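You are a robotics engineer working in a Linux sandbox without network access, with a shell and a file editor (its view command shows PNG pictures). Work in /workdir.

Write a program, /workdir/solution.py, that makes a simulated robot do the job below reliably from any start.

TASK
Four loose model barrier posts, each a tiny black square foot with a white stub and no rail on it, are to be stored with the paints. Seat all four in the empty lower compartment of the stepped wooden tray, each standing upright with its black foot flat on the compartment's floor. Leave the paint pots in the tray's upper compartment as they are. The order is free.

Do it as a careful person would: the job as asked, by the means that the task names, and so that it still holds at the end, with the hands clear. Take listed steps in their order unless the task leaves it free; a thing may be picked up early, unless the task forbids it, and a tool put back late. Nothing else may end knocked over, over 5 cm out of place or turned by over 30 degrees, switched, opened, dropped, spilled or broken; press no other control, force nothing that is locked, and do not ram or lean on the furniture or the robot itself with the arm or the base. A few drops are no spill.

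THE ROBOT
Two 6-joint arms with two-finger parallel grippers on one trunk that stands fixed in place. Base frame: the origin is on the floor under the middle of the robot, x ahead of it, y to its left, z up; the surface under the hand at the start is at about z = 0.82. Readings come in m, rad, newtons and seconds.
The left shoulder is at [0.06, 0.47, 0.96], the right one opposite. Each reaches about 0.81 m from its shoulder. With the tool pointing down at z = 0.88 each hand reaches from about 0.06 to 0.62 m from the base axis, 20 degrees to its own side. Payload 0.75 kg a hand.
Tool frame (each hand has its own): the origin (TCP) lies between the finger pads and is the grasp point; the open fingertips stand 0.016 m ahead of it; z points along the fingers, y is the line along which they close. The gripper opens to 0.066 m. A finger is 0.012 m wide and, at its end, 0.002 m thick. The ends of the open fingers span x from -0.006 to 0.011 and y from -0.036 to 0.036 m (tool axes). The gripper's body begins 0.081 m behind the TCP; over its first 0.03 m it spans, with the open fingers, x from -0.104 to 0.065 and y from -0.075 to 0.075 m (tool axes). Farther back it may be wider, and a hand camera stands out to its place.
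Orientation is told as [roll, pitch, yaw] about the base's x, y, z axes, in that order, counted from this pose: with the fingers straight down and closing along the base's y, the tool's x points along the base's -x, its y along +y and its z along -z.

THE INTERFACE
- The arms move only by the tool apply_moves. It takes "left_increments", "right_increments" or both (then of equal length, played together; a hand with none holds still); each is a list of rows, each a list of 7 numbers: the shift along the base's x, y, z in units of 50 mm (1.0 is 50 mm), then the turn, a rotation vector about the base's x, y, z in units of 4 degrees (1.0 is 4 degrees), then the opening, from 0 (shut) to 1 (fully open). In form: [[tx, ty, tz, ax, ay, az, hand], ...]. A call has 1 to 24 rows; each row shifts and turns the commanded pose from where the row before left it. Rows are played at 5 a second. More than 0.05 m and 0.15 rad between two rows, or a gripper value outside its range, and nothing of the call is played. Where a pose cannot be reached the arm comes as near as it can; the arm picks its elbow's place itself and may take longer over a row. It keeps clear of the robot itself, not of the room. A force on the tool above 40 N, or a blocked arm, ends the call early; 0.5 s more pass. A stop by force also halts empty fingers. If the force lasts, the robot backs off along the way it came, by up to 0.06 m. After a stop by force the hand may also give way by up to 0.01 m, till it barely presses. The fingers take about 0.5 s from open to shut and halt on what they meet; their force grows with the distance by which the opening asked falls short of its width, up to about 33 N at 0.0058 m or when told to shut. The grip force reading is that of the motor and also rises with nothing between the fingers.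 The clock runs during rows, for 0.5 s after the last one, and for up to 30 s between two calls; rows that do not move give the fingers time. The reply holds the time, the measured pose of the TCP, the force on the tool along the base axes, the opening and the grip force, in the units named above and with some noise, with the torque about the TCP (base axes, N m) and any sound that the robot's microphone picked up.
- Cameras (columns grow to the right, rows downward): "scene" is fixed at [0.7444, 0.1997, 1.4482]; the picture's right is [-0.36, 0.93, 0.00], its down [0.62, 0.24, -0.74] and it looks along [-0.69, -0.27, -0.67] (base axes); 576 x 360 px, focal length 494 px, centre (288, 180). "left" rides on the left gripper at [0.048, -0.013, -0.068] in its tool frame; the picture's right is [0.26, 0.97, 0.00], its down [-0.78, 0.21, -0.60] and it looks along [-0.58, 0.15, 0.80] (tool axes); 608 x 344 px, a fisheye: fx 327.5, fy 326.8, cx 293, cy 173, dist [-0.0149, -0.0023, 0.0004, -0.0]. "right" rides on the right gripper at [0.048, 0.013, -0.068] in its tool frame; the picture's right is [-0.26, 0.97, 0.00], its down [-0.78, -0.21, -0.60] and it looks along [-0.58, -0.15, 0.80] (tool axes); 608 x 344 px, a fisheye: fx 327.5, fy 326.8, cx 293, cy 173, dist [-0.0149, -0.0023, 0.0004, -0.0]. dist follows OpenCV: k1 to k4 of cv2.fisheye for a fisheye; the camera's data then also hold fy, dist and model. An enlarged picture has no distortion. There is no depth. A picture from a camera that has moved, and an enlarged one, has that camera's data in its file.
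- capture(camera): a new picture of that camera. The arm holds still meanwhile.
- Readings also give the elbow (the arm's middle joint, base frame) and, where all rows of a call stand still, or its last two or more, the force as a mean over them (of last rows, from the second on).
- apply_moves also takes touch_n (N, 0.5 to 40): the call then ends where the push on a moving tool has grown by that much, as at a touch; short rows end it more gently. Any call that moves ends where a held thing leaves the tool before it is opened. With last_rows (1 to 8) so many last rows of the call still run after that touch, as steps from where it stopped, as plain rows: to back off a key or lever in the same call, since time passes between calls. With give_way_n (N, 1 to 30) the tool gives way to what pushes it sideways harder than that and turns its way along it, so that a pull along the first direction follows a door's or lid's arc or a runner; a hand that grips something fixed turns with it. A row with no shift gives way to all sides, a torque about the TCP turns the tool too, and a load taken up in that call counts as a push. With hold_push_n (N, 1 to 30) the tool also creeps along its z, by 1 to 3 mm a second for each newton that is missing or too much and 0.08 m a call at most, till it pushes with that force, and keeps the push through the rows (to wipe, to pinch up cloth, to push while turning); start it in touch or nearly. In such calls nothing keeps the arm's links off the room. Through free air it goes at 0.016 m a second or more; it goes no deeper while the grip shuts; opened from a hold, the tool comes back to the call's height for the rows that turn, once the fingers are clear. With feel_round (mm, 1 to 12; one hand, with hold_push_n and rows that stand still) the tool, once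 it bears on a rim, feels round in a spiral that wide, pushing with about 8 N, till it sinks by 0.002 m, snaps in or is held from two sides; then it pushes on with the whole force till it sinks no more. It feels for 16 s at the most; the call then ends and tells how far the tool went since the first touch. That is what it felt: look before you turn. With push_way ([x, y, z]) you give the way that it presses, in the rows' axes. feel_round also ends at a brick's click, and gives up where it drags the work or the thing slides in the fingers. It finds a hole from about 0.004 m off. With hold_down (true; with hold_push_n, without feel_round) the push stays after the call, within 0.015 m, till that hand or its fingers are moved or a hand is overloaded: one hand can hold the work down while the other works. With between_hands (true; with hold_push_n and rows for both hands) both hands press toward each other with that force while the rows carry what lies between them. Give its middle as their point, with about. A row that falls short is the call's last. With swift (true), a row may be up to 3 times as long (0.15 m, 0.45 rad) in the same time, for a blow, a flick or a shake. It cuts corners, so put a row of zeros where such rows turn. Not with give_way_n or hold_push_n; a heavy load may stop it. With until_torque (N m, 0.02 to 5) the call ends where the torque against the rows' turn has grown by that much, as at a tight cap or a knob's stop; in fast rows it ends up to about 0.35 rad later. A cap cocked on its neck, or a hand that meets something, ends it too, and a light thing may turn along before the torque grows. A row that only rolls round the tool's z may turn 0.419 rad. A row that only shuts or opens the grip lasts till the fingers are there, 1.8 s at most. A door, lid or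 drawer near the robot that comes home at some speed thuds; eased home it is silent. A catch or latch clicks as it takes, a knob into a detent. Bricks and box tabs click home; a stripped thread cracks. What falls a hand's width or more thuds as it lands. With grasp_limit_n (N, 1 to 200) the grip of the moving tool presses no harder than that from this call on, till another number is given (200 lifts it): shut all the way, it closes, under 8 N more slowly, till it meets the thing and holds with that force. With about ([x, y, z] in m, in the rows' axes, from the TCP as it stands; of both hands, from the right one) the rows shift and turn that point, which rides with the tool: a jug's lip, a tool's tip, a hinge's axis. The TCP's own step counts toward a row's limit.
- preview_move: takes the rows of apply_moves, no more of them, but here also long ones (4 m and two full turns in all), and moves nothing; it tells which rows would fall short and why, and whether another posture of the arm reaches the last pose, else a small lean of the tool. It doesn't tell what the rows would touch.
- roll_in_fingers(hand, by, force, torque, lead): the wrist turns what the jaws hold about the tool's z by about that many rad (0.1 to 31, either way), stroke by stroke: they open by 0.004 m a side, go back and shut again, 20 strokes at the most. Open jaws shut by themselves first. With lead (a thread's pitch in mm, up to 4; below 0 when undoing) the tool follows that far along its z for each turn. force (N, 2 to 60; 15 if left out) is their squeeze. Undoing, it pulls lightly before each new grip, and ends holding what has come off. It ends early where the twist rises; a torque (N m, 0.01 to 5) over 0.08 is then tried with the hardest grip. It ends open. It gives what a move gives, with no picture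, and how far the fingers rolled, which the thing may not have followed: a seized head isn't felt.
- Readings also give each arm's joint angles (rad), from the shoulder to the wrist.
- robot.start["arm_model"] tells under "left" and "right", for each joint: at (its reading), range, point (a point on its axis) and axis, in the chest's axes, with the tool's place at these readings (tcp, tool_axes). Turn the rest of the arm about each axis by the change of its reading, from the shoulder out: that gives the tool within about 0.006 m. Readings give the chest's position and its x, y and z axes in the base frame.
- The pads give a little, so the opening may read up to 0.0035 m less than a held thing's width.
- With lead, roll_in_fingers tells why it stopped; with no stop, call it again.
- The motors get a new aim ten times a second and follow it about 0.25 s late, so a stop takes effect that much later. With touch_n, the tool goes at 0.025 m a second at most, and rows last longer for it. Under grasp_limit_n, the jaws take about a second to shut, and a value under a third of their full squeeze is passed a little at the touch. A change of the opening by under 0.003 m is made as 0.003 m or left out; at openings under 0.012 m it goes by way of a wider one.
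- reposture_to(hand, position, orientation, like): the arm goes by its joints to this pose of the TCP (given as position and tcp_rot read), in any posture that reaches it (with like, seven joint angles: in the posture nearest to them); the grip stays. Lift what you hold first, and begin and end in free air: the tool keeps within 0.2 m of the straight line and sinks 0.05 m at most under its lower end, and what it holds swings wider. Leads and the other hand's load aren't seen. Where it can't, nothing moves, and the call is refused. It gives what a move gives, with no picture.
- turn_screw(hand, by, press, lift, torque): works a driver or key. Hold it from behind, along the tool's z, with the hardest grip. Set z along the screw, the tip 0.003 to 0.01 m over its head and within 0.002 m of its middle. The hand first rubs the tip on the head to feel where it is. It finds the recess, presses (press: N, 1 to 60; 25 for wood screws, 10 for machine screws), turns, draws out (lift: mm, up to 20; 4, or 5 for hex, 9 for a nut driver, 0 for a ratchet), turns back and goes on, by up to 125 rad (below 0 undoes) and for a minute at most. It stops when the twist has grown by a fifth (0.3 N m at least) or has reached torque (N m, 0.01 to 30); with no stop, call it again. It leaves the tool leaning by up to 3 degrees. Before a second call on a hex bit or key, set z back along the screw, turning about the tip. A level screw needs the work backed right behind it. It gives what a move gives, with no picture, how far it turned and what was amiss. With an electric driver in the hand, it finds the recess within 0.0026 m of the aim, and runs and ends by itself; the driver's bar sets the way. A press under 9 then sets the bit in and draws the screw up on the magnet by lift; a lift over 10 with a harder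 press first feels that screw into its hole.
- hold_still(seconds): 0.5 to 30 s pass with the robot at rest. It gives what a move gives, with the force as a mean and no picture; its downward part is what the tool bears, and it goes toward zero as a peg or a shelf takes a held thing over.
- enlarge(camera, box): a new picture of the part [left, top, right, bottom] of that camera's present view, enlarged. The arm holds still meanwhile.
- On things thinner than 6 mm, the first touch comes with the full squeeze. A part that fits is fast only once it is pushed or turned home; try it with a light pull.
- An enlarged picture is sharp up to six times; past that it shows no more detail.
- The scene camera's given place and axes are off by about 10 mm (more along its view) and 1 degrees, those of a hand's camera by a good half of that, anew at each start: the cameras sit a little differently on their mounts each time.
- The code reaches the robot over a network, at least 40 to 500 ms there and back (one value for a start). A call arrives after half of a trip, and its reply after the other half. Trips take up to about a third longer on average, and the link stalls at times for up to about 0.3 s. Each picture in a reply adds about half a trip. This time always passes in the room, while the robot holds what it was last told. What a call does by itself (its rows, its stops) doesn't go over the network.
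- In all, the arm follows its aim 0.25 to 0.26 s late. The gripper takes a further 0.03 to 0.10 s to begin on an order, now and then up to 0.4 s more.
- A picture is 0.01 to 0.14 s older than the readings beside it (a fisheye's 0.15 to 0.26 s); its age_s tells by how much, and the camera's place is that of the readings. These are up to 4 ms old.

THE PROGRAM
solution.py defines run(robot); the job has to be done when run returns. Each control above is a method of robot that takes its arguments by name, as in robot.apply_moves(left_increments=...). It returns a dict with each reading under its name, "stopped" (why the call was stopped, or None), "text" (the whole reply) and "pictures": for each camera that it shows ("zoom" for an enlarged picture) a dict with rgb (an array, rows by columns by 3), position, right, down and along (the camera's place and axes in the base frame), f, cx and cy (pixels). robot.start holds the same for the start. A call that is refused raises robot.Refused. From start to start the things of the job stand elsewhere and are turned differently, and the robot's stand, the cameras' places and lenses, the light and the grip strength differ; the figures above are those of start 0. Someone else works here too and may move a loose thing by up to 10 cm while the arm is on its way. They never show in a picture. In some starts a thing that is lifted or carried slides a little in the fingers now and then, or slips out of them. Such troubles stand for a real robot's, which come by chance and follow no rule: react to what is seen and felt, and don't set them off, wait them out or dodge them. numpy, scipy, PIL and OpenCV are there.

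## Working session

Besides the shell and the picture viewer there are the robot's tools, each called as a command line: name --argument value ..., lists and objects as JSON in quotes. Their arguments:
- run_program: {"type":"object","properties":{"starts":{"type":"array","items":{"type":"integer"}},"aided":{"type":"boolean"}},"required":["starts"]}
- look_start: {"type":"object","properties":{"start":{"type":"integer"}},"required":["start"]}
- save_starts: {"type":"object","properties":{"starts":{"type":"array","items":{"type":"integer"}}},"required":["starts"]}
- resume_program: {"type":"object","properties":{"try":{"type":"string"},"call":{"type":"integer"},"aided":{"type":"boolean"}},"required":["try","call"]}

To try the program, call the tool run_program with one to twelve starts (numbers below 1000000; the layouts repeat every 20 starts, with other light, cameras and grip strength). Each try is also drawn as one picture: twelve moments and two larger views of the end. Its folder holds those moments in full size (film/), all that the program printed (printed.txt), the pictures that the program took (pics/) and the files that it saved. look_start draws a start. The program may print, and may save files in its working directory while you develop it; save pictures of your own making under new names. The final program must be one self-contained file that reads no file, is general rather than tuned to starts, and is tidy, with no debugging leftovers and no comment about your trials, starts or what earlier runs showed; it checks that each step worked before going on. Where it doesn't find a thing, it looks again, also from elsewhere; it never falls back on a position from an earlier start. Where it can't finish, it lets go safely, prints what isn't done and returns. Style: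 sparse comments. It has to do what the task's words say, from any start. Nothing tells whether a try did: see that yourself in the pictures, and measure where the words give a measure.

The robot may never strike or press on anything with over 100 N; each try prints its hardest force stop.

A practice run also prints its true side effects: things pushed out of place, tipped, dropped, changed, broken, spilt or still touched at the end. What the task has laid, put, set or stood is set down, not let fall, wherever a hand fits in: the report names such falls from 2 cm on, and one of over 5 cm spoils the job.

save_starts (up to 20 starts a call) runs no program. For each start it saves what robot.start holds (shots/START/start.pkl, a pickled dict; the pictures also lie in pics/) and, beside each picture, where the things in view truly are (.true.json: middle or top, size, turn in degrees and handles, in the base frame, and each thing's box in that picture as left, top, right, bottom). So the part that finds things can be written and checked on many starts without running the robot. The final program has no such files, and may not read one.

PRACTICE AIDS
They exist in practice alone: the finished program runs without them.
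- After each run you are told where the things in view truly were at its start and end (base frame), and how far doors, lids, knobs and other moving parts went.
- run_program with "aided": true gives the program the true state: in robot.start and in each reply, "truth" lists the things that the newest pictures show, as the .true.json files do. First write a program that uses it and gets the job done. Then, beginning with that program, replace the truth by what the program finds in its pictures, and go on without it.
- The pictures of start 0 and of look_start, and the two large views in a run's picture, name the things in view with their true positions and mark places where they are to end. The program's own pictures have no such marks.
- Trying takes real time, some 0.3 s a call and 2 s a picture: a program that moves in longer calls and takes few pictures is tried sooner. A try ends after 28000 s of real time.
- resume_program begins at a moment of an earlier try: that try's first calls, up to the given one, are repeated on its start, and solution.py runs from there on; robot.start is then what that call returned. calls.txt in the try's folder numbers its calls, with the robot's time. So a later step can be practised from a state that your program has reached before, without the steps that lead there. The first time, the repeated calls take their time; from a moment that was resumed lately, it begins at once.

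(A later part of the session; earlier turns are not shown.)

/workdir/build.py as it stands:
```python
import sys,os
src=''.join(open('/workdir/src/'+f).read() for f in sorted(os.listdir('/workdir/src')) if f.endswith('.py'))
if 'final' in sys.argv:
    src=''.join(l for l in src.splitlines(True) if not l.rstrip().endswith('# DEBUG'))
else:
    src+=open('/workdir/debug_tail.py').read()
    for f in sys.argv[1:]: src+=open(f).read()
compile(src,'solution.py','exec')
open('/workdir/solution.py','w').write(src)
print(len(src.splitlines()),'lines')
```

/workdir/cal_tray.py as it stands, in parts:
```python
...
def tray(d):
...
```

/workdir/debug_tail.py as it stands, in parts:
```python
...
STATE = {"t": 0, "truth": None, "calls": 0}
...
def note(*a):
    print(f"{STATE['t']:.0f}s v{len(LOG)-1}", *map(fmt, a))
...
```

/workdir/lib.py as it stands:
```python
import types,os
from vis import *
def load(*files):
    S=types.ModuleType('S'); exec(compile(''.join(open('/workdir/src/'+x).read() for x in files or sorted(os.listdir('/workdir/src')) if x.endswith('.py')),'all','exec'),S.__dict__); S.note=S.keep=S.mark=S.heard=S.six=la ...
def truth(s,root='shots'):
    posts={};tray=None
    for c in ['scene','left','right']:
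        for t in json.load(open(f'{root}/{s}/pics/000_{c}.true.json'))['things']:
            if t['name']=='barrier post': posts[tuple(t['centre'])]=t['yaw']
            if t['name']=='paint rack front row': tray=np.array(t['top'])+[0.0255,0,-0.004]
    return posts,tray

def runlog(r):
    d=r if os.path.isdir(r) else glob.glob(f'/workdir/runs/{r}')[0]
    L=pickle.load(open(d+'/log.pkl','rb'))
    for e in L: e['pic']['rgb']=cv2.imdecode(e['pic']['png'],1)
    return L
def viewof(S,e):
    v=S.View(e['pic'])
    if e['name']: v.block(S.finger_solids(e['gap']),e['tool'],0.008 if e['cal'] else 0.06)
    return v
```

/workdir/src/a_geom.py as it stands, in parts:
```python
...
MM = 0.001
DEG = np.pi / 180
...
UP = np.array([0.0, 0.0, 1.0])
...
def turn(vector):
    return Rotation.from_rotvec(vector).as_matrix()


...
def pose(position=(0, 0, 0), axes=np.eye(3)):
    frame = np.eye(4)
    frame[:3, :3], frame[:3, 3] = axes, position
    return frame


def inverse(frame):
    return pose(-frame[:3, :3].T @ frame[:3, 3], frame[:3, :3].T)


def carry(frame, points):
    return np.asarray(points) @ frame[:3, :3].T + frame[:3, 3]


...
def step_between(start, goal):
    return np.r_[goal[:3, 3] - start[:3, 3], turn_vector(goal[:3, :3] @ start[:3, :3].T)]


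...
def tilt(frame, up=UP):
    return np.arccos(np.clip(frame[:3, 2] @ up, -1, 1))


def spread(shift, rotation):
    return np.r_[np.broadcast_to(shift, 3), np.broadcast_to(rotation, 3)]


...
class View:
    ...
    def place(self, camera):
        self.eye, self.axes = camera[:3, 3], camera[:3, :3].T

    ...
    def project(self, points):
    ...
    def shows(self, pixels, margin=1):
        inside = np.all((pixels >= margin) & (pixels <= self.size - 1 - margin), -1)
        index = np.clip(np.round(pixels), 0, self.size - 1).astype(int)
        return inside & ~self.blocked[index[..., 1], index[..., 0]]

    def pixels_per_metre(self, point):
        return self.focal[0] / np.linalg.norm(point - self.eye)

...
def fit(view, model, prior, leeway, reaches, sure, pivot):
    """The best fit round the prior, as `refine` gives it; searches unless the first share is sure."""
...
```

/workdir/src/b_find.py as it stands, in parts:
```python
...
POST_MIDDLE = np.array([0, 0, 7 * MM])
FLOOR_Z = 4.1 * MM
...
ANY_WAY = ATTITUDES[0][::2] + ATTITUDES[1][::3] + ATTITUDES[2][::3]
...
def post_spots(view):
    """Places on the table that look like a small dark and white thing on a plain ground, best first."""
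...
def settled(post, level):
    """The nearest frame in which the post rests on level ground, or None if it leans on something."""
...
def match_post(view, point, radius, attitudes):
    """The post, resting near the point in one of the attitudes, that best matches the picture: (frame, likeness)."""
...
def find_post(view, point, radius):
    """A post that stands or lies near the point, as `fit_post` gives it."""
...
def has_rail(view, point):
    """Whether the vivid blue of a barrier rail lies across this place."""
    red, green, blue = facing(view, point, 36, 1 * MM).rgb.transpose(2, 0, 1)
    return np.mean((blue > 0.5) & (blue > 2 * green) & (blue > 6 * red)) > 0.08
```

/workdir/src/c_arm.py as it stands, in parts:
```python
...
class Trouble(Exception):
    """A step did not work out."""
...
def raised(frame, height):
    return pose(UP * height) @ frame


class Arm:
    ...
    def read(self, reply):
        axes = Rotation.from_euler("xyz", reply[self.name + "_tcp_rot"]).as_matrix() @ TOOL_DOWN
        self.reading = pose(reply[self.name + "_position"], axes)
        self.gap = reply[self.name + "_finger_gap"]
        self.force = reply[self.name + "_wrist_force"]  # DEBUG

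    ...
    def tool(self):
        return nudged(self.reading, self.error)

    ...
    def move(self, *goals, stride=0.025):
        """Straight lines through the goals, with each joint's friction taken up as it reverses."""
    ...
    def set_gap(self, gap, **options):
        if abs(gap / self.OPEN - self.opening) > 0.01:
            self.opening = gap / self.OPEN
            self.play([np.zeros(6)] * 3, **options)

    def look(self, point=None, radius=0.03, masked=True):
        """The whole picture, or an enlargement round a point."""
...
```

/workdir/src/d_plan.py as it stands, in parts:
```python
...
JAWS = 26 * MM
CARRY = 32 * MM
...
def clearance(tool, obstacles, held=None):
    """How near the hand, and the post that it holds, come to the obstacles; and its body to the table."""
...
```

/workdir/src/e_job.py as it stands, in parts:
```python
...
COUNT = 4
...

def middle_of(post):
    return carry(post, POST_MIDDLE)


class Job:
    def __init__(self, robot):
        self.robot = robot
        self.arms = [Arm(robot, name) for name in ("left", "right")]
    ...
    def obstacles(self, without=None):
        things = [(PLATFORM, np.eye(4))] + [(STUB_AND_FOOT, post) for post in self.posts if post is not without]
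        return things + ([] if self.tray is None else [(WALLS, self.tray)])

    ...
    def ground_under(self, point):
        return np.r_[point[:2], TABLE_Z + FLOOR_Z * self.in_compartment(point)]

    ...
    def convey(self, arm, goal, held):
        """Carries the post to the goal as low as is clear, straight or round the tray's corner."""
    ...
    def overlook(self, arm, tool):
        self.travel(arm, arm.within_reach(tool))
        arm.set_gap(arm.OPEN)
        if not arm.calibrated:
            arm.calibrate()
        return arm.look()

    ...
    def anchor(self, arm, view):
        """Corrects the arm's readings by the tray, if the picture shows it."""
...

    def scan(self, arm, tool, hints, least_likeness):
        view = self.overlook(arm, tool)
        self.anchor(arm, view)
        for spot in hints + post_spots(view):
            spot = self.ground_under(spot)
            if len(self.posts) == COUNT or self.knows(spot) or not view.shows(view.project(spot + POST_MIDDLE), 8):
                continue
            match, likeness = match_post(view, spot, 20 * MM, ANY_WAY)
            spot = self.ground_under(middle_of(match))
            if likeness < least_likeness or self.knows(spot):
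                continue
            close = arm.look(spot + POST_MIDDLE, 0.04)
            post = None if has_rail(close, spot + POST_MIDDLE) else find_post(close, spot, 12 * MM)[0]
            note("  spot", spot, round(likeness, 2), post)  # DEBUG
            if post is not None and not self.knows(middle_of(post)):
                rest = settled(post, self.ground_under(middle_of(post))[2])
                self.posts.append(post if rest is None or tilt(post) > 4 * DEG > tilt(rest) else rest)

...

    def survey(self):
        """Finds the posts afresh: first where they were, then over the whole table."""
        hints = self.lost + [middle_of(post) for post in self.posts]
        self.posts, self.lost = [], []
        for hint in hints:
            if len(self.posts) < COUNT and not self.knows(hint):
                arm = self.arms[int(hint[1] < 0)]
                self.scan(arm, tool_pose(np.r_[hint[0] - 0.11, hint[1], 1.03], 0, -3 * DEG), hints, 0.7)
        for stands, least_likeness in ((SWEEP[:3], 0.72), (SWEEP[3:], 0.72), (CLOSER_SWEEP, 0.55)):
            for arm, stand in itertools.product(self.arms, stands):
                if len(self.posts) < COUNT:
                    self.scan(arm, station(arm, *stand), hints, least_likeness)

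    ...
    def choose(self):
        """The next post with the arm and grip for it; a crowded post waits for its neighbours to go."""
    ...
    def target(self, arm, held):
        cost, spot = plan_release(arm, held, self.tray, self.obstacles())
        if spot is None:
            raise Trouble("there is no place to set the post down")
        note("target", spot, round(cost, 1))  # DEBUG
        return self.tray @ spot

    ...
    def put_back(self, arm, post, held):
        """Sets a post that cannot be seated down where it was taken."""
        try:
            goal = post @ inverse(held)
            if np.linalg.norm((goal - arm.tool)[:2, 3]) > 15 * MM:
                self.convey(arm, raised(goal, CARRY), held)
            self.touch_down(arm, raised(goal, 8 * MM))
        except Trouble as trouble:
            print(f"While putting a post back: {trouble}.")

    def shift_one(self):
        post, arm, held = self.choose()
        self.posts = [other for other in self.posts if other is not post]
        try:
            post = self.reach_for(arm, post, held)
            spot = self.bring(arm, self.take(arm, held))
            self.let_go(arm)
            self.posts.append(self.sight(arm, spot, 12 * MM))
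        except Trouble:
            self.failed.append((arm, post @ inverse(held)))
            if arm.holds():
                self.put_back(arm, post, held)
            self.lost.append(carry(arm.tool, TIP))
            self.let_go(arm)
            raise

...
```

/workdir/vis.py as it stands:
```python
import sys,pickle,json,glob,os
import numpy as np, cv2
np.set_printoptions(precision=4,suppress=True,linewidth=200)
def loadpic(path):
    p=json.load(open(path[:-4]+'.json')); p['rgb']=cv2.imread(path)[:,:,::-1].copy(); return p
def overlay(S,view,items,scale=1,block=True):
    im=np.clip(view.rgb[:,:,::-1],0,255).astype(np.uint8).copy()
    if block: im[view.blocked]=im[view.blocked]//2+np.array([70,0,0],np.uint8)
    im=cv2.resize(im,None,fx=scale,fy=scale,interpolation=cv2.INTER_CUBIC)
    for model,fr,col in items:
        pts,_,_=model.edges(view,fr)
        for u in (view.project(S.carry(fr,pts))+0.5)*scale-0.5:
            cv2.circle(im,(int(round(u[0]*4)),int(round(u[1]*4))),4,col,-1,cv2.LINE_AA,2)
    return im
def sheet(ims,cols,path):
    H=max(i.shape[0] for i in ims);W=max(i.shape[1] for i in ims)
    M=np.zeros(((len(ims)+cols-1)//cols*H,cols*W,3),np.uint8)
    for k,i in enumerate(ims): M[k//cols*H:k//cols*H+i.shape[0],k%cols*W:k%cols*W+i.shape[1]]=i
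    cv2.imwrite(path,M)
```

View /workdir/pics/show.png

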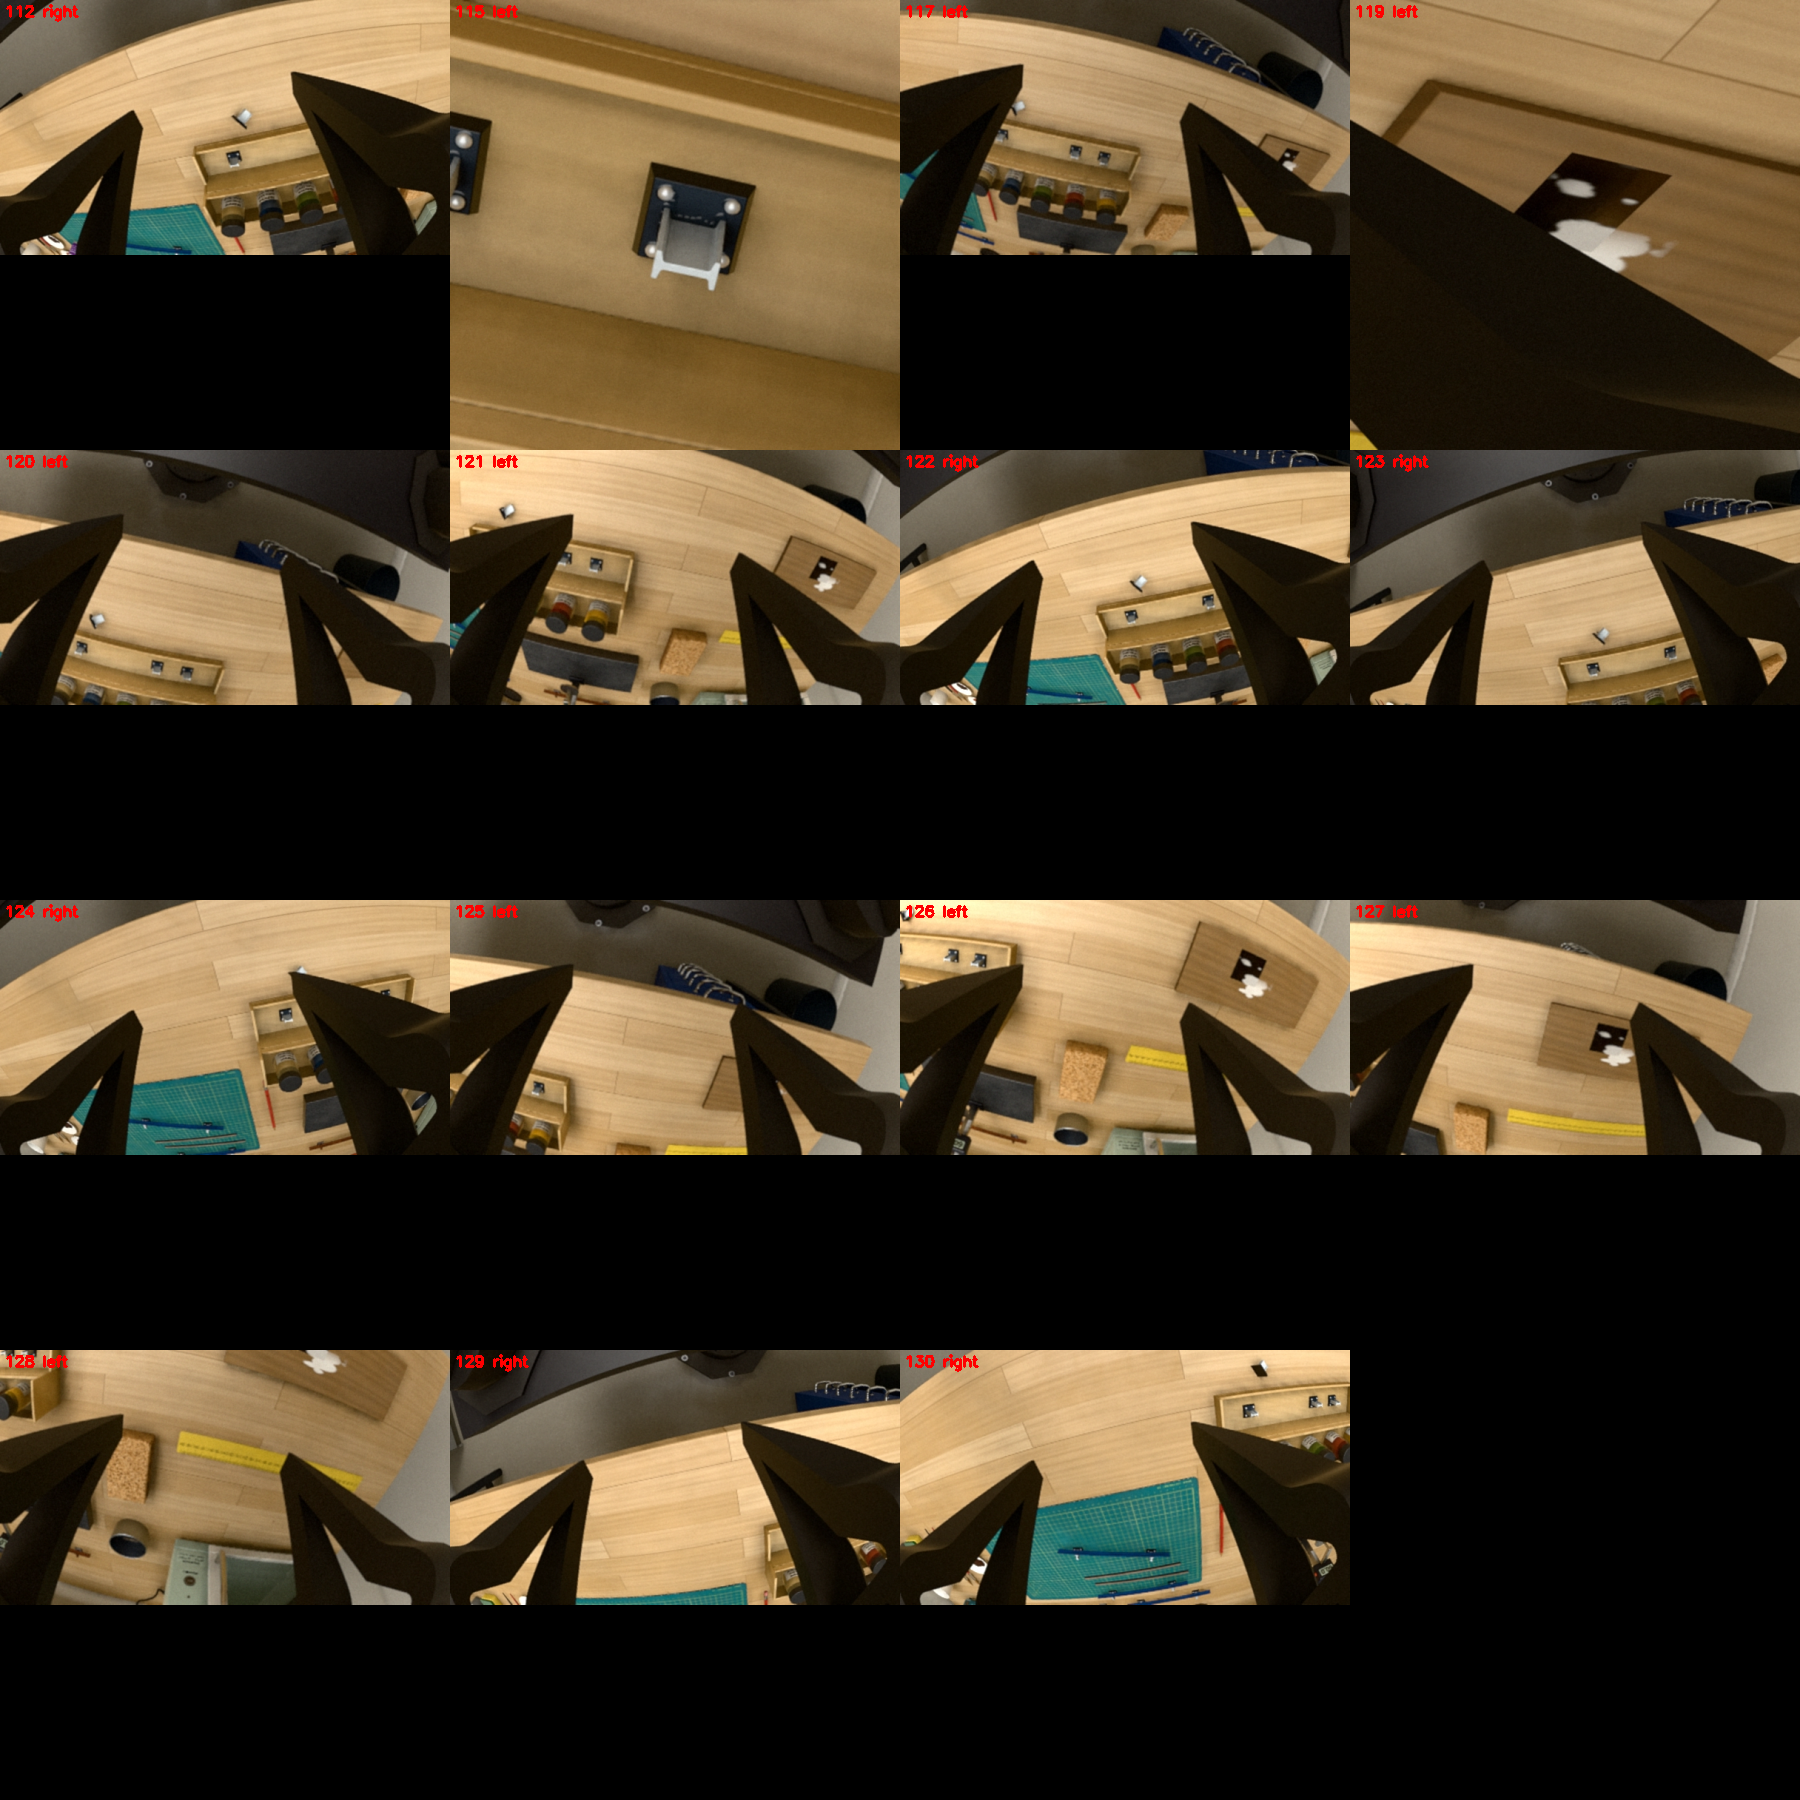

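```bash
cd /workdir && grep "anchor\|spot" runs/013_start12/printed.txt | head -64 | cut -c1-150; cat > q17.py <<'E'
from lib import *
S=load(); MM=1e-3; DEG=np.pi/180
L=runlog('runs/013_start7')
for k in (110,230):
    v=viewof(S,L[k]); fr,sh=S.find_post(v,np.r_[L[k]['point'][:2],0.82],0.01)
    held=S.inverse(L[k]['tool'])@fr
    e=L[k+1]; v=viewof(S,e); v.place(S.inverse(e['tool'])@S.pose(v.eye,v.axes.T)); v.up=S.UP@e['tool'][:3,:3]
    reaches=np.maximum(np.array([3.0, 2.0, 1.4, 1.0, 0.7, 0.5, 0.4]) * MM * v.pixels_per_metre(held[:3,3]), 2.5)
    f,share,found=S.fit(v,S.POST,held,S.spread(np.array([4, 0.7, 4]) * MM, np.array([1, 12, 1]) * DEG),reaches,0.72,S.carry(held,S.POST_MIDDLE))
    print(share,found,np.round(S.step_between(held,f)/S.spread(MM,DEG),1))
E
python3 q17.py
```

```text
35s v4   anchor 0.95 change [6.9 -1.4 0.3 -3.1 -3.2 0.0] error [6.9 -1.4 0.3 -3.1 -3.2 0.0]
45s v5   anchor 0.92 change [-0.1 0.0 0.2 0.1 0.1 0.0] error [-1.4 -0.2 3.5 -0.1 1.2 0.0]
45s v6   spot [327 146 820] 0.95 <327 146 822 h119 t0.6>
45s v7   spot [308 -66 820] 0.92 <308 -65 822 h64 t0.4>
55s v8   anchor 0.91 change [0.7 -1.0 -0.1 -0.0 -0.3 0.1] error [-0.7 -1.2 3.4 -0.2 0.9 0.2]
60s v9   anchor 0.93 change [-3.3 2.1 -0.7 -0.2 0.1 -0.2] error [-4.0 0.8 2.8 -0.4 1.0 -0.0]
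73s v10   anchor 0.95 change [-0.2 -0.0 -1.1 -0.3 0.1 0.2] error [6.7 -1.4 -0.8 -3.4 -3.0 0.2]
73s v11   spot [ 297 -273  820] 0.9 <297 -272 821 h9 t0.6>
85s v12   anchor 0.93 change [-1.9 -0.3 -4.2 -0.7 0.1 0.1] error [4.9 -1.7 -5.0 -4.1 -2.9 0.3]
91s v13   anchor 0.92 change [1.2 1.5 2.5 -0.6 0.5 -0.2] error [6.0 -0.2 -2.5 -4.8 -2.4 0.2]
104s v14   anchor failed
106s v15   anchor 0.91 change [-2.3 1.1 -2.2 -0.1 -0.4 0.0] error [-6.3 1.9 0.6 -0.5 0.6 0.0]
114s v16   anchor 0.97 change [0.6 -0.7 1.7 -0.4 0.1 -0.1] error [-5.7 1.3 2.2 -0.9 0.7 -0.1]
119s v17   anchor failed
125s v18   anchor 0.8 change [2.3 -3.2 -0.2 -0.4 0.2 0.7] error [8.3 -3.4 -2.7 -5.2 -2.3 0.9]
125s v19   spot [204 -85 820] 0.75 <203 -82 820 h48 t0.6>
150s v23   anchor 0.98 change [3.3 1.8 -0.6 -0.4 0.7 0.1] error [-2.6 2.1 -0.1 0.1 1.1 0.1]
154s v25   anchor 0.95 change [0.1 -0.2 0.3 -0.0 0.1 0.1] error [-2.5 1.9 0.2 0.0 1.2 0.1]
158s v27   anchor 0.95 change [-0.1 0.2 -0.4 -0.0 0.0 -0.1] error [-2.6 2.1 -0.2 0.0 1.2 0.1]
183s v31   anchor 0.83 change [1.6 1.7 4.2 2.2 -0.8 -0.0] error [9.9 -1.8 1.4 -3.0 -3.0 0.9]
183s v32   spot [270 -22 820] 0.79 <274 -12 824 h63 t0.3>
196s v33   anchor failed
196s v34   spot [ 295 -264  820] 0.9 <294 -264 825 h9 t1.2>
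196s v35   spot [201 -68 820] 0.87 None
196s v36   spot [201 -68 820] 0.86 None
209s v37   anchor 0.8 change [0.2 0.9 3.4 0.8 -0.2 0.1] error [10.1 -0.9 4.9 -2.2 -3.2 0.9]
226s v38   anchor 0.93 change [1.5 -2.3 3.6 -0.4 0.2 -0.0] error [-1.3 -0.4 3.2 -0.2 1.2 0.0]
226s v39   spot [371  39 824] 0.88 <370 40 827 h1 t0.2>
236s v40   anchor 0.93 change [0.0 0.2 0.3 0.2 0.0 -0.0] error [-1.3 -0.2 3.5 -0.0 1.2 0.0]
244s v41   anchor 0.91 change [0.4 -0.9 -0.1 -0.2 -0.2 0.1] error [-0.9 -1.1 3.3 -0.2 1.0 0.1]
252s v42   anchor 0.93 change [-3.1 2.1 -0.5 -0.1 -0.1 -0.1] error [-3.9 1.0 2.8 -0.3 0.9 0.0]
263s v43   anchor 0.95 change [-2.7 -1.3 -5.3 -1.1 0.2 -0.6] error [7.4 -2.2 -0.5 -3.3 -3.0 0.3]
273s v44   anchor 0.93 change [-2.2 0.2 -4.4 -0.8 0.1 0.1] error [5.2 -2.0 -4.9 -4.1 -2.9 0.4]
279s v45   anchor 0.91 change [1.2 2.0 3.2 -0.6 0.5 -0.1] error [6.4 0.1 -1.7 -4.7 -2.4 0.3]
290s v46   anchor failed
294s v47   anchor 0.91 change [-2.2 0.5 -2.1 -0.1 -0.3 -0.0] error [-6.2 1.6 0.7 -0.5 0.6 -0.0]
301s v48   anchor 0.97 change [-0.1 -0.3 1.5 -0.4 0.2 0.0] error [-6.2 1.3 2.2 -0.9 0.9 0.0]
305s v49   anchor failed
312s v50   anchor 0.8 change [2.1 -4.4 -0.8 -0.4 0.0 0.7] error [8.5 -4.4 -2.5 -5.1 -2.3 1.0]
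312s v51   spot [203 -85 820] 0.74 <202 -82 820 h48 t0.5>
343s v55   anchor 0.83 change [-0.4 2.7 5.7 0.8 -0.5 -0.4] error [8.0 -3.1 2.2 -2.4 -3.1 0.5]
343s v56   spot [370  40 824] 0.8 <369 40 827 h2 t0.5>
343s v57   spot [258 -75 820] 0.93 <256 -73 824 h140 t0.7>
357s v58   anchor 0.95 change [0.2 -3.6 0.0 -1.5 0.1 0.3] error [8.2 -6.7 2.3 -3.9 -3.1 0.9]
357s v59   spot [ 294 -273  820] 0.87 <292 -273 825 h9 t0.4>
357s v60   spot [199 -80 820] 0.87 None
357s v61   spot [199 -79 820] 0.87 None
370s v62   anchor 0.8 change [1.4 4.8 2.5 1.7 -0.1 0.3] error [9.6 -2.0 4.8 -2.1 -3.2 1.2]
381s v63   anchor 0.92 change [4.5 -1.2 0.5 0.7 0.2 0.0] error [-1.8 0.1 2.7 -0.1 1.1 0.0]
381s v64   spot [747 216 820] 0.72 None
390s v65   anchor 0.92 change [0.9 -0.9 0.8 -0.2 -0.1 0.1] error [-0.9 -0.8 3.5 -0.3 1.0 0.1]
397s v66   anchor 0.93 change [-3.1 2.0 -0.6 -0.1 -0.1 -0.1] error [-4.0 1.1 2.8 -0.3 0.9 0.0]
409s v67   anchor 0.95 change [-2.1 -0.4 -5.3 -1.1 0.0 -0.9] error [7.5 -2.4 -0.5 -3.3 -3.2 0.3]
423s v68   anchor 0.93 change [-2.5 0.8 -4.3 -0.9 0.3 0.1] error [5.0 -1.6 -4.9 -4.2 -2.9 0.4]
431s v69   anchor 0.93 change [1.6 1.4 2.9 -0.5 0.4 -0.1] error [6.6 -0.1 -1.9 -4.7 -2.5 0.2]
444s v70   anchor failed
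444s v71   spot [210 -74 820] 0.8 <203 -80 820 h48 t0.5>
467s v75   anchor 0.78 change [-0.7 5.7 -1.9 -1.1 1.4 2.6] error [5.1 3.3 0.7 -3.4 -1.9 2.8]
472s v77   anchor 0.77 change [-0.5 0.9 0.5 0.5 -0.1 0.5] error [4.7 4.2 1.2 -2.9 -2.0 3.3]
476s v79   anchor 0.74 change [-0.4 0.7 -0.1 -0.3 0.5 -0.3] error [4.2 5.0 1.1 -3.2 -1.5 3.0]
511s v86   anchor failed
511s v87   spot [ 252 -237  820] 0.81 <243 -243 851 h-97 t107.0>
525s v88   anchor 0.94 change [2.3 -1.3 0.2 0.1 0.2 0.0] error [-1.7 -0.2 3.0 -0.2 1.1 0.0]
525s v89   spot [371  39 824] 0.86 <371 40 826 h1 t0.2>
0.7143779104849524 51 [ 0.7 -0.4  0.3 -0.  -0.5 -0.3]
0.7009801058240878 50 [-0.6  0.5 -0.3  0.2  0.1 -0.3]
```

```bash
cd /workdir && python3 - <<'E'
p='src/e_job.py'; s=open(p).read()
a=s.index('    def scan(self'); b=s.index('    def survey(')
s=s[:a]+'''    def new_spots(self, view, hints, least_likeness):
        """Likely places of posts in the picture, best first; each known post accounts for the one nearest to it."""
        matches = [match_post(view, self.ground_under(spot), 20 * MM, ANY_WAY) for spot in hints + post_spots(view)
                   if view.shows(view.project(self.ground_under(spot) + POST_MIDDLE), 8)]
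        spots = []
        for match, likeness in sorted(matches, key=lambda match: -match[1]):
            if likeness > least_likeness and all(apart(middle_of(match), spot) > 15 * MM for spot in spots):
                spots.append(self.ground_under(middle_of(match)))
        for post in self.posts:
            gaps = [apart(middle_of(post), spot) for spot in spots]
            if min(gaps, default=1) < 35 * MM:
                del spots[np.argmin(gaps)]
        return spots

    def scan(self, arm, tool, hints, least_likeness):
        view = self.overlook(arm, tool)
        self.anchor(arm, view)
        for spot in self.new_spots(view, hints, least_likeness):
            if len(self.posts) == COUNT:
                return
            close = arm.look(spot + POST_MIDDLE, 0.04)
            post = None if has_rail(close, spot + POST_MIDDLE) else find_post(close, spot, 12 * MM)[0]
            note("  spot", spot, post)  # DEBUG
            if post is not None and not self.knows(middle_of(post)):
                rest = settled(post, self.ground_under(middle_of(post))[2])
                self.posts.append(post if rest is None or tilt(post) > 4 * DEG > tilt(rest) else rest)

    def knows(self, point):
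        return any(apart(middle_of(post), point) < 15 * MM for post in self.posts)

'''+s[b:]
s=s.replace('''def middle_of(post):
    return carry(post, POST_MIDDLE)
''','''def middle_of(post):
    return carry(post, POST_MIDDLE)


def apart(a, b):
    return np.linalg.norm((a - b)[:2])
''')
s=s.replace("if np.linalg.norm((goal - arm.tool)[:2, 3]) > 15 * MM:","if apart(goal[:3, 3], arm.tool[:3, 3]) > 15 * MM:")
s=s.replace('''    def shift_one(self):
        post, arm, held = self.choose()
''','''    def shift_one(self):
        post, arm, held = self.choose()
''')
open(p,'w').write(s)
E
cat > e7.py <<'E'

_bring = Job.bring
STATE["drops"] = None
def bring(self, arm, held):
    if STATE["drops"]:
        where, axis, angle = STATE["drops"].pop(0)
        if where != "here":
            spot = self.target(arm, held)
            back = {"tray": -6, "wall": -27}[where]
            self.convey(arm, pose(self.tray[:3, :3] @ (back * MM, 0, CARRY - FLOOR_Z)) @ spot @ inverse(held), held)
        for k in (1, 0.85, 0.7):
            t = raised(arm.tool, 0.0 if axis[1] else 0.012) @ pose(axes=turn(np.array(axis) * angle * k * DEG))
            if arm.reaches(t) and clearance(t, self.obstacles(), held) > 6 * MM:
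                note("DROP", where, axis, angle * k)
                arm.move(t, stride=0.02)
                arm.set_gap(JAWS)
                raise Trouble("dropped on purpose")
    return _bring(self, arm, held)
Job.bring = bring
_run0 = _run
def _run(robot):
    pick = int(robot.start["left_position"][0] * 1e4) % 3
    STATE["drops"] = [[("wall", (0, 1, 0), 0), ("here", (1, 0, 0), -55), ("tray", (1, 0, 0), 55)],
                      [("tray", (1, 0, 0), -55), ("wall", (0, 1, 0), 10), ("here", (1, 0, 0), 55)],
                      [("here", (1, 0, 0), -55), ("tray", (0, 1, 0), 50), ("wall", (0, 1, 0), -10)]][pick]
    _run0(robot)
E
python3 build.py e7.py
```

```text
1191 lines
```

run_program --starts '[7,3,16]' --aided true

```text
start 7: the program ran to its end; ended at 374 s after 175 calls; force stops 0; side effects: none; picture: runs/014_start7/film.png
truly, at the start (base frame, m): barrier post middle [0.434, 0.237, 0.829], turned 27.0 degrees; paint rack front row top [0.474, 0.0, 0.824], turned -90.0 degrees; barrier post middle [0.405, 0.182, 0.829], turned 80.0 degrees; barrier post middle [0.368, -0.003, 0.829], turned 11.0 degrees; barrier post middle [0.463, -0.232, 0.829], turned 147.0 degrees; dusty sand pot lid middle [0.528, -0.104, 0.908], turned -102.0 degrees; slate blue pot lid middle [0.528, -0.052, 0.908], turned -79.0 degrees; dusty sand paint pot middle [0.527, -0.104, 0.885], turned -102.0 degrees; slate blue paint pot middle [0.527, -0.052, 0.885], turned -79.0 degrees; moss green pot lid middle [0.528, 0.0, 0.908], turned -86.0 degrees; moss green paint pot middle [0.527, 0.0, 0.885], turned -86.0 degrees; red oxide pot lid middle [0.528, 0.052, 0.908], turned -93.0 degrees; paint rack middle [0.5, 0.0, 0.852], turned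 -90.0 degrees; yellow ochre pot lid middle [0.528, 0.104, 0.908], turned -100.0 degrees; red oxide paint pot middle [0.527, 0.052, 0.885], turned -93.0 degrees; yellow ochre paint pot middle [0.527, 0.104, 0.885], turned -100.0 degrees
truly, at the end (base frame, m): barrier post middle [0.475, 0.039, 0.834], turned -180.0 degrees; paint rack front row top [0.474, 0.0, 0.824], turned -90.0 degrees; barrier post middle [0.475, 0.087, 0.834], turned -1.0 degrees; barrier post middle [0.474, -0.047, 0.834], turned 1.0 degrees; barrier post middle [0.473, -0.089, 0.834], turned 0.0 degrees; diorama base board middle [0.41, 0.48, 0.824], turned -90.0 degrees; ruler middle [0.58, 0.48, 0.821], turned -90.0 degrees
0.7 0.0] gap 0.0106
287s v55 target <-27 -90 4 h-0 t0.0> 0.3
287s v55   convey 0.01 2
296s v56   anchor 0.85 change [-0.8 -0.8 2.8 0.9 1.2 0.8] error [-1.9 9.6 0.7 0.4 -1.2 0.6]
296s v57   held 0.77 [0.0 0.0 -0.0 -0.1 -0.0 0.1] gap 0.0106
298s v58   anchor 0.8 change [-0.6 -0.0 0.2 -0.0 0.2 0.0] error [-2.5 9.6 1.0 0.4 -1.0 0.6]
298s v59   held 0.79 [-0.0 0.0 0.1 -0.2 -0.1 0.0] gap 0.0106
298s v59   miss [0.5 0.3 -7.8 -0.2 -0.2 0.3]
302s v59   down [-0.7 1.5 3.7 0.1 -0.2 0.1] [1.9, 1.2, 7.7]
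302s v60   anchor 0.8 change [-0.2 -0.1 0.1 0.1 0.1 0.1] error [-2.7 9.4 1.1 0.5 -0.9 0.7]
302s v61   held 0.78 [0.0 0.0 -0.1 -0.1 -0.1 -0.0] gap 0.0106
302s v61   miss [0.8 -1.4 -1.1 -0.3 0.2 -0.3]
309s v62   sight 0.7 [-0.7 1.0 0.3 0.1 0.6 0.3]
309s v62 choose <425 -84 820 h2 t0.0> 1.5 right lean 24 narrow False
314s v63   sight 0.75 [2.3 -3.1 -1.0 -0.3 -0.4 -0.2]
317s v64   sight 0.83 [0.1 0.6 0.7 -0.0 -0.2 -0.0]
317s v64   miss [1.8 0.5 0.0 0.3 -0.2 0.2]
318s v65   sight 0.8 [0.1 -0.5 0.0 -0.1 -0.1 -0.0]
318s v65   miss [-1.4 2.0 -1.3 -0.2 -0.3 -0.2]
320s v65   shut 0.0106 0.01128
322s v66   held 0.79 [-3.3 -0.1 -1.6 0.0 -0.9 -0.2] gap 0.0106
322s v66 target <-27 -50 4 h0 t0.0> 2.1
322s v66   convey 0 3
327s v67   anchor 0.87 change [-1.0 0.7 0.1 -0.1 -0.2 0.2] error [-3.7 9.9 1.2 0.7 -0.9 0.9]
327s v68   held 0.82 [0.1 0.1 -0.2 -0.1 -0.4 -0.3] gap 0.0106
329s v69   anchor 0.84 change [0.1 0.1 -0.1 -0.0 0.1 -0.1] error [-3.5 10.0 1.1 0.7 -0.9 0.9]
329s v70   held 0.78 [-0.2 -0.1 0.4 -0.3 0.5 0.0] gap 0.0106
329s v70   miss [-0.6 3.2 -6.7 0.2 -0.8 -0.0]
331s v70   down [-0.4 1.2 3.4 0.1 -0.3 0.1] [3.0, 3.0, 7.7]
332s v70   down [0.8 0.7 2.8 0.2 -0.3 0.1] [3.6, 5.2, 10.6]
332s v71   anchor 0.8 change [-0.5 0.3 -0.0 0.0 0.2 0.1] error [-4.0 10.3 1.1 0.7 -0.7 0.9]
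332s v72   held 0.77 [-0.0 -0.1 0.0 -0.2 0.1 -0.2] gap 0.0106
332s v72   miss [-0.5 -2.4 -0.7 -0.5 0.3 -0.6]
340s v73   sight 0.74 [0.2 2.8 0.1 -0.0 0.3 0.5]
349s v74   anchor 0.93 change [3.9 1.6 0.9 1.0 -0.2 1.1] error [0.3 -4.4 1.1 0.3 -1.8 1.6]
349s v75   spot [477  41 824] <476 41 826 h0 t0.3>
349s v76   spot [476  89 824] <476 89 826 h-1 t0.4>
366s v77   anchor 0.94 change [3.4 -0.6 0.2 -0.5 -0.4 -1.1] error [-0.8 9.7 1.0 0.2 -1.4 -0.2]
366s v78   spot [474 -87 824] <474 -87 826 h-0 t0.2>
366s v79   spot [475 -45 824] <475 -45 826 h0 t0.3>
366s v79 survey <476 41 824 h0 t0.0> <476 89 824 h-1 t0.0> <474 -87 824 h-0 t0.0> <475 -45 824 h0 t0.0>
All four posts stand in the tray's lower compartment.
cpu 130

start 3: the program ran to its end; ended at 1032 s after 330 calls; force stops 0; side effects: none; picture: runs/014_start3/film.png
truly, at the start (base frame, m): barrier post middle [0.315, 0.091, 0.829], turned 50.0 degrees; paint rack front row top [0.424, 0.05, 0.824], turned -90.0 degrees; barrier post middle [0.326, 0.134, 0.829], turned 180.0 degrees; barrier post middle [0.288, -0.047, 0.829], turned -141.0 degrees; barrier post middle [0.343, -0.148, 0.829], turned -28.0 degrees; dusty sand pot lid middle [0.478, -0.054, 0.908], turned -102.0 degrees; slate blue pot lid middle [0.478, -0.002, 0.908], turned -79.0 degrees; dusty sand paint pot middle [0.477, -0.054, 0.885], turned -102.0 degrees; red oxide pot lid middle [0.478, 0.102, 0.908], turned -93.0 degrees; yellow ochre pot lid middle [0.478, 0.154, 0.908], turned -100.0 degrees; moss green pot lid middle [0.478, 0.05, 0.908], turned -86.0 degrees; slate blue paint pot middle [0.477, -0.002, 0.885], turned -79.0 degrees; red oxide paint pot middle [0.477, 0.102, 0.885], turned -93.0 degrees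; yellow ochre paint pot middle [0.477, 0.154, 0.885], turned -100.0 degrees; moss green paint pot middle [0.477, 0.05, 0.885], turned -86.0 degrees; paint rack middle [0.45, 0.05, 0.852], turned -90.0 degrees
truly, at the end (base frame, m): barrier post middle [0.423, 0.099, 0.834], turned 0.0 degrees; paint rack front row top [0.424, 0.05, 0.824], turned -90.0 degrees; barrier post middle [0.398, 0.141, 0.845], turned -1.0 degrees; barrier post middle [0.426, -0.037, 0.834], turned 0.0 degrees; barrier post middle [0.424, 0.001, 0.834], turned 180.0 degrees; diorama base board middle [0.36, 0.53, 0.824], turned -90.0 degrees; yellow ochre pot lid middle [0.478, 0.154, 0.908], turned -100.0 degrees; yellow ochre paint pot middle [0.478, 0.154, 0.885], turned -100.0 degrees; ruler middle [0.53, 0.53, 0.821], turned -90.0 degrees; red oxide pot lid middle [0.478, 0.102, 0.908], turned -93.0 degrees; sanding block middle [0.58, 0.31, 0.835], turned 0.0 degrees; red oxide paint pot middle [0.478, 0.102, 0.885], turned -93.0 degrees

844s v130   anchor 0.83 change [-0.2 -2.4 -0.1 0.3 0.3 -0.4] error [1.2 -6.4 6.6 -1.8 0.2 -1.3]
844s v131   spot [423  98 824] <422 99 827 h0 t0.8>
850s v132   anchor 0.94 change [-0.6 0.6 -0.2 -0.3 -0.0 0.0] error [0.6 -5.8 6.4 -2.1 0.2 -1.3]
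850s v133   spot [425   0 824] <423 1 826 h0 t0.6>
850s v134   spot [427 -37 824] <425 -37 827 h0 t0.4>
850s v135   spot [225 358 820] None
866s v136   anchor 0.94 change [1.2 0.5 2.6 -0.4 0.2 -0.1] error [1.8 -5.3 9.0 -2.5 0.4 -1.4]
874s v137   anchor 0.96 change [0.7 0.3 -2.0 -0.2 -0.1 0.6] error [2.5 -4.9 6.9 -2.7 0.3 -0.8]
881s v138   anchor 0.88 change [-0.6 -0.9 -1.8 1.0 -0.5 -0.4] error [1.9 -5.8 5.1 -1.7 -0.1 -1.2]
891s v139   anchor 0.89 change [0.6 -1.0 -0.0 -0.7 0.2 -0.1] error [2.6 -1.9 1.7 0.1 2.1 3.7]
899s v140   anchor 0.95 change [0.7 1.2 1.7 1.1 -0.2 -0.3] error [3.3 -0.7 3.4 1.1 1.9 3.4]
905s v141   anchor 0.93 change [-1.0 -0.7 -1.7 -0.4 -0.0 0.3] error [2.3 -1.4 1.7 0.7 1.9 3.7]
917s v142   anchor 0.79 change [-0.5 1.5 1.4 -0.4 -0.0 0.3] error [1.4 -4.3 6.5 -2.2 -0.1 -0.9]
917s v143   spot [402 141 824] <398 141 836 h-0 t1.2>
917s v143 survey <423 99 824 h0 t0.0> <424 1 824 h0 t0.0> <425 -37 824 h0 t0.0> <398 141 820 h-0 t0.0>
917s v143 choose <398 141 820 h-0 t0.0> 12.9 left lean -6 narrow True
Looking again: a post is not where it was expected.
951s v145   anchor 0.9 change [-0.6 -1.5 -0.3 0.2 0.2 -0.4] error [0.8 -5.8 6.2 -2.0 0.0 -1.3]
951s v146   spot [423  98 824] <423 99 826 h0 t0.6>
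957s v147   anchor 0.96 change [-0.3 0.1 -0.0 -0.2 0.1 -0.1] error [0.5 -5.8 6.2 -2.2 0.1 -1.3]
957s v148   spot [425   0 824] <424 1 826 h0 t0.6>
957s v149   spot [427 -38 824] <425 -37 827 h-0 t0.5>
957s v150   spot [226 355 820] None
973s v151   anchor 0.93 change [1.3 0.5 2.8 -0.3 0.3 -0.1] error [1.8 -5.3 8.9 -2.5 0.5 -1.5]
982s v152   anchor 0.96 change [0.7 -0.0 -2.3 -0.1 -0.2 0.7] error [2.5 -5.3 6.6 -2.6 0.3 -0.8]
989s v153   anchor 0.89 change [-0.9 -0.3 -1.2 0.9 -0.5 -0.5] error [1.6 -5.6 5.5 -1.8 -0.2 -1.2]
998s v154   anchor 0.9 change [0.2 -1.2 0.1 -0.6 0.3 0.0] error [2.6 -2.6 1.8 0.1 2.1 3.7]
1006s v155   anchor 0.96 change [0.8 1.2 1.3 1.1 -0.3 -0.2] error [3.4 -1.4 3.0 1.2 1.8 3.5]
1012s v156   anchor 0.93 change [-1.2 0.5 -1.3 -0.4 0.0 0.2] error [2.3 -0.8 1.7 0.7 1.8 3.7]
1012s v157   spot [403 155 824] <400 148 830 h-0 t2.0>
1012s v157 survey <423 99 824 h0 t0.0> <424 1 824 h0 t0.0> <425 -37 824 h-0 t0.0> <400 148 824 h-0 t0.0>
All four posts stand in the tray's lower compartment.
cpu 612

start 16: the program ran to its end; ended at 725 s after 279 calls; force stops 0; side effects: none; picture: runs/014_start16/film.png
truly, at the start (base frame, m): barrier post middle [0.207, 0.077, 0.829], turned -177.0 degrees; paint rack front row top [0.375, 0.05, 0.824], turned -90.0 degrees; barrier post middle [0.233, 0.036, 0.829], turned 137.0 degrees; barrier post middle [0.233, 0.139, 0.829], turned -177.0 degrees; barrier post middle [0.316, -0.162, 0.829], turned -141.0 degrees; dusty sand pot lid middle [0.427, -0.054, 0.908], turned -102.0 degrees; slate blue pot lid middle [0.427, -0.002, 0.908], turned -79.0 degrees; dusty sand paint pot middle [0.427, -0.054, 0.885], turned -102.0 degrees; slate blue paint pot middle [0.427, -0.002, 0.885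], turned -79.0 degrees; moss green pot lid middle [0.428, 0.05, 0.908], turned -86.0 degrees; yellow ochre pot lid middle [0.428, 0.154, 0.908], turned -100.0 degrees; moss green paint pot middle [0.428, 0.05, 0.885], turned -86.0 degrees; yellow ochre paint pot middle [0.428, 0.154, 0.885], turned -100.0 degrees; red oxide pot lid middle [0.428, 0.102, 0.908], turned -93.0 degrees; sanding block middle [0.53, 0.31, 0.835], turned 0.0 degrees; paint rack middle [0.4, 0.05, 0.852], turned -90.0 degrees
truly, at the end (base frame, m): barrier post middle [0.375, 0.088, 0.834], turned 180.0 degrees; paint rack front row top [0.375, 0.05, 0.824], turned -90.0 degrees; barrier post middle [0.372, 0.011, 0.834], turned 0.0 degrees; barrier post middle [0.373, 0.139, 0.834], turned 170.0 degrees; barrier post middle [0.374, -0.037, 0.834], turned -180.0 degrees; diorama base board middle [0.31, 0.53, 0.824], turned -90.0 degrees; yellow ochre pot lid middle [0.428, 0.154, 0.908], turned -100.0 degrees; yellow ochre paint pot middle [0.428, 0.154, 0.885], turned -100.0 degrees; ruler middle [0.48, 0.53, 0.821], turned -90.0 degrees; sanding block middle [0.53, 0.31, 0.835], turned 0.0 degrees; red oxide pot lid middle [0.428, 0.102, 0.908], turned -93.0 degrees; red oxide paint pot middle [0.428, 0.102, 0.885], turned -93.0 degrees; super glue cap middle [0.6, -0.535, 0.895], turned -105.0 degrees; glued barrier post middle [0.58, -0.359, 0.832], turned -100.0 degrees; pigment dish middle [0.5, -0.64, 0.826], turned -90.0 degrees; moss green pot lid middle [0.428, 0.05, 0.908], turned -86.0 degrees
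104 0.01128
618s v101   held 1 [-0.1 0.2 -0.7 -0.4 -1.3 -0.2] gap 0.0104
618s v101 target <-124 -50 5 h0 t30.0> 34.3
618s v101   convey 0 2
630s v102   anchor 0.67 change [-2.8 6.9 -7.9 2.0 1.3 1.5] error [-8.1 3.0 -6.0 -0.6 3.9 2.0]
630s v103   held 0.98 [-0.0 0.1 -0.1 0.1 0.5 0.2] gap 0.0104
635s v104   anchor 0.7 change [0.0 2.5 -1.1 0.0 -0.4 -0.0] error [-8.1 5.5 -7.1 -0.6 3.5 2.0]
635s v105   held 0.94 [0.0 0.0 0.0 0.1 -0.3 0.1] gap 0.0104
635s v105   miss [-0.1 -3.8 -6.9 -0.1 0.6 0.1]
640s v105   down [-0.7 -0.9 1.9 -0.4 -0.2 0.1] [-2.6, 16.8, 7.1]
641s v105   down [0.5 -0.8 3.1 -0.1 -0.0 -0.1] [-3.8, 19.5, 9.2]
641s v106   anchor 0.74 change [2.8 -0.7 -0.4 -0.0 -0.2 -0.3] error [-5.3 4.8 -7.5 -0.6 3.3 1.6]
641s v107   held 0.9 [0.1 0.1 -0.1 -0.0 0.0 0.2] gap 0.0104
641s v107   miss [-3.2 2.4 0.1 0.3 0.4 0.4]
649s v108   sight 0.76 [2.9 -3.8 0.3 0.2 0.5 0.2]
649s v108 choose <283 -5 820 h1 t0.0> 1.2 right lean 18 narrow False
671s v109   sight 0.8 [4.7 -6.0 -4.9 -0.3 0.1 -3.0]
674s v110   sight 0.88 [0.3 1.2 0.6 -0.3 -0.4 -0.5]
674s v110   miss [-0.6 0.5 1.6 0.2 -0.5 0.1]
676s v110   shut 0.0104 0.01128
678s v111   held 0.92 [0.5 0.0 1.0 0.3 -1.2 0.2] gap 0.0104
678s v111 target <-27 -40 4 h-0 t0.0> 1.2
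678s v111   convey 0 2
680s v112   anchor 0.97 change [-3.5 3.1 -0.1 -0.8 -0.0 1.9] error [0.4 5.8 1.8 -2.8 -4.2 4.9]
680s v113   held 0.92 [0.0 0.0 0.1 -0.0 0.2 -0.0] gap 0.0104
686s v114   anchor 0.97 change [-0.3 0.5 -0.1 -0.2 0.2 0.1] error [0.2 6.3 1.7 -3.0 -4.1 5.0]
686s v115   held 0.89 [-0.0 -0.0 0.1 -0.0 0.1 0.0] gap 0.0104
686s v115   miss [1.9 1.7 -7.3 0.5 0.1 -0.1]
688s v115   down [0.1 0.9 3.6 0.3 0.0 0.1] [1.8, 5.8, 10.6]
688s v116   anchor 0.92 change [-0.7 0.2 -0.1 0.0 0.1 0.1] error [-0.5 6.5 1.5 -3.0 -4.0 5.1]
688s v117   held 0.93 [-0.0 -0.0 0.0 0.0 -0.2 0.0] gap 0.0104
688s v117   miss [0.9 -1.1 -0.8 -0.3 0.1 -0.1]
692s v118   sight 0.78 [-2.0 1.3 0.5 -0.0 0.6 0.3]
701s v119   anchor 0.97 change [1.6 -9.1 12.4 -2.2 -0.1 -1.4] error [-4.0 -4.2 4.2 -3.0 2.7 0.3]
701s v120   spot [373   9 824] <372 10 825 h-0 t0.5>
701s v121   spot [373 138 824] <372 138 826 h170 t0.1>
701s v122   spot [376  88 824] <375 87 826 h-0 t0.2>
716s v123   anchor 0.96 change [5.0 -3.3 -3.6 0.3 0.0 -2.1] error [4.0 3.1 -2.8 -2.7 -4.6 3.0]
716s v124   spot [374 -39 824] <373 -39 826 h-0 t0.3>
716s v124 survey <372 10 824 h-0 t0.0> <372 138 824 h170 t0.0> <375 87 824 h-0 t0.0> <373 -39 824 h-0 t0.0>
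All four posts stand in the tray's lower compartment.
cpu 332
```

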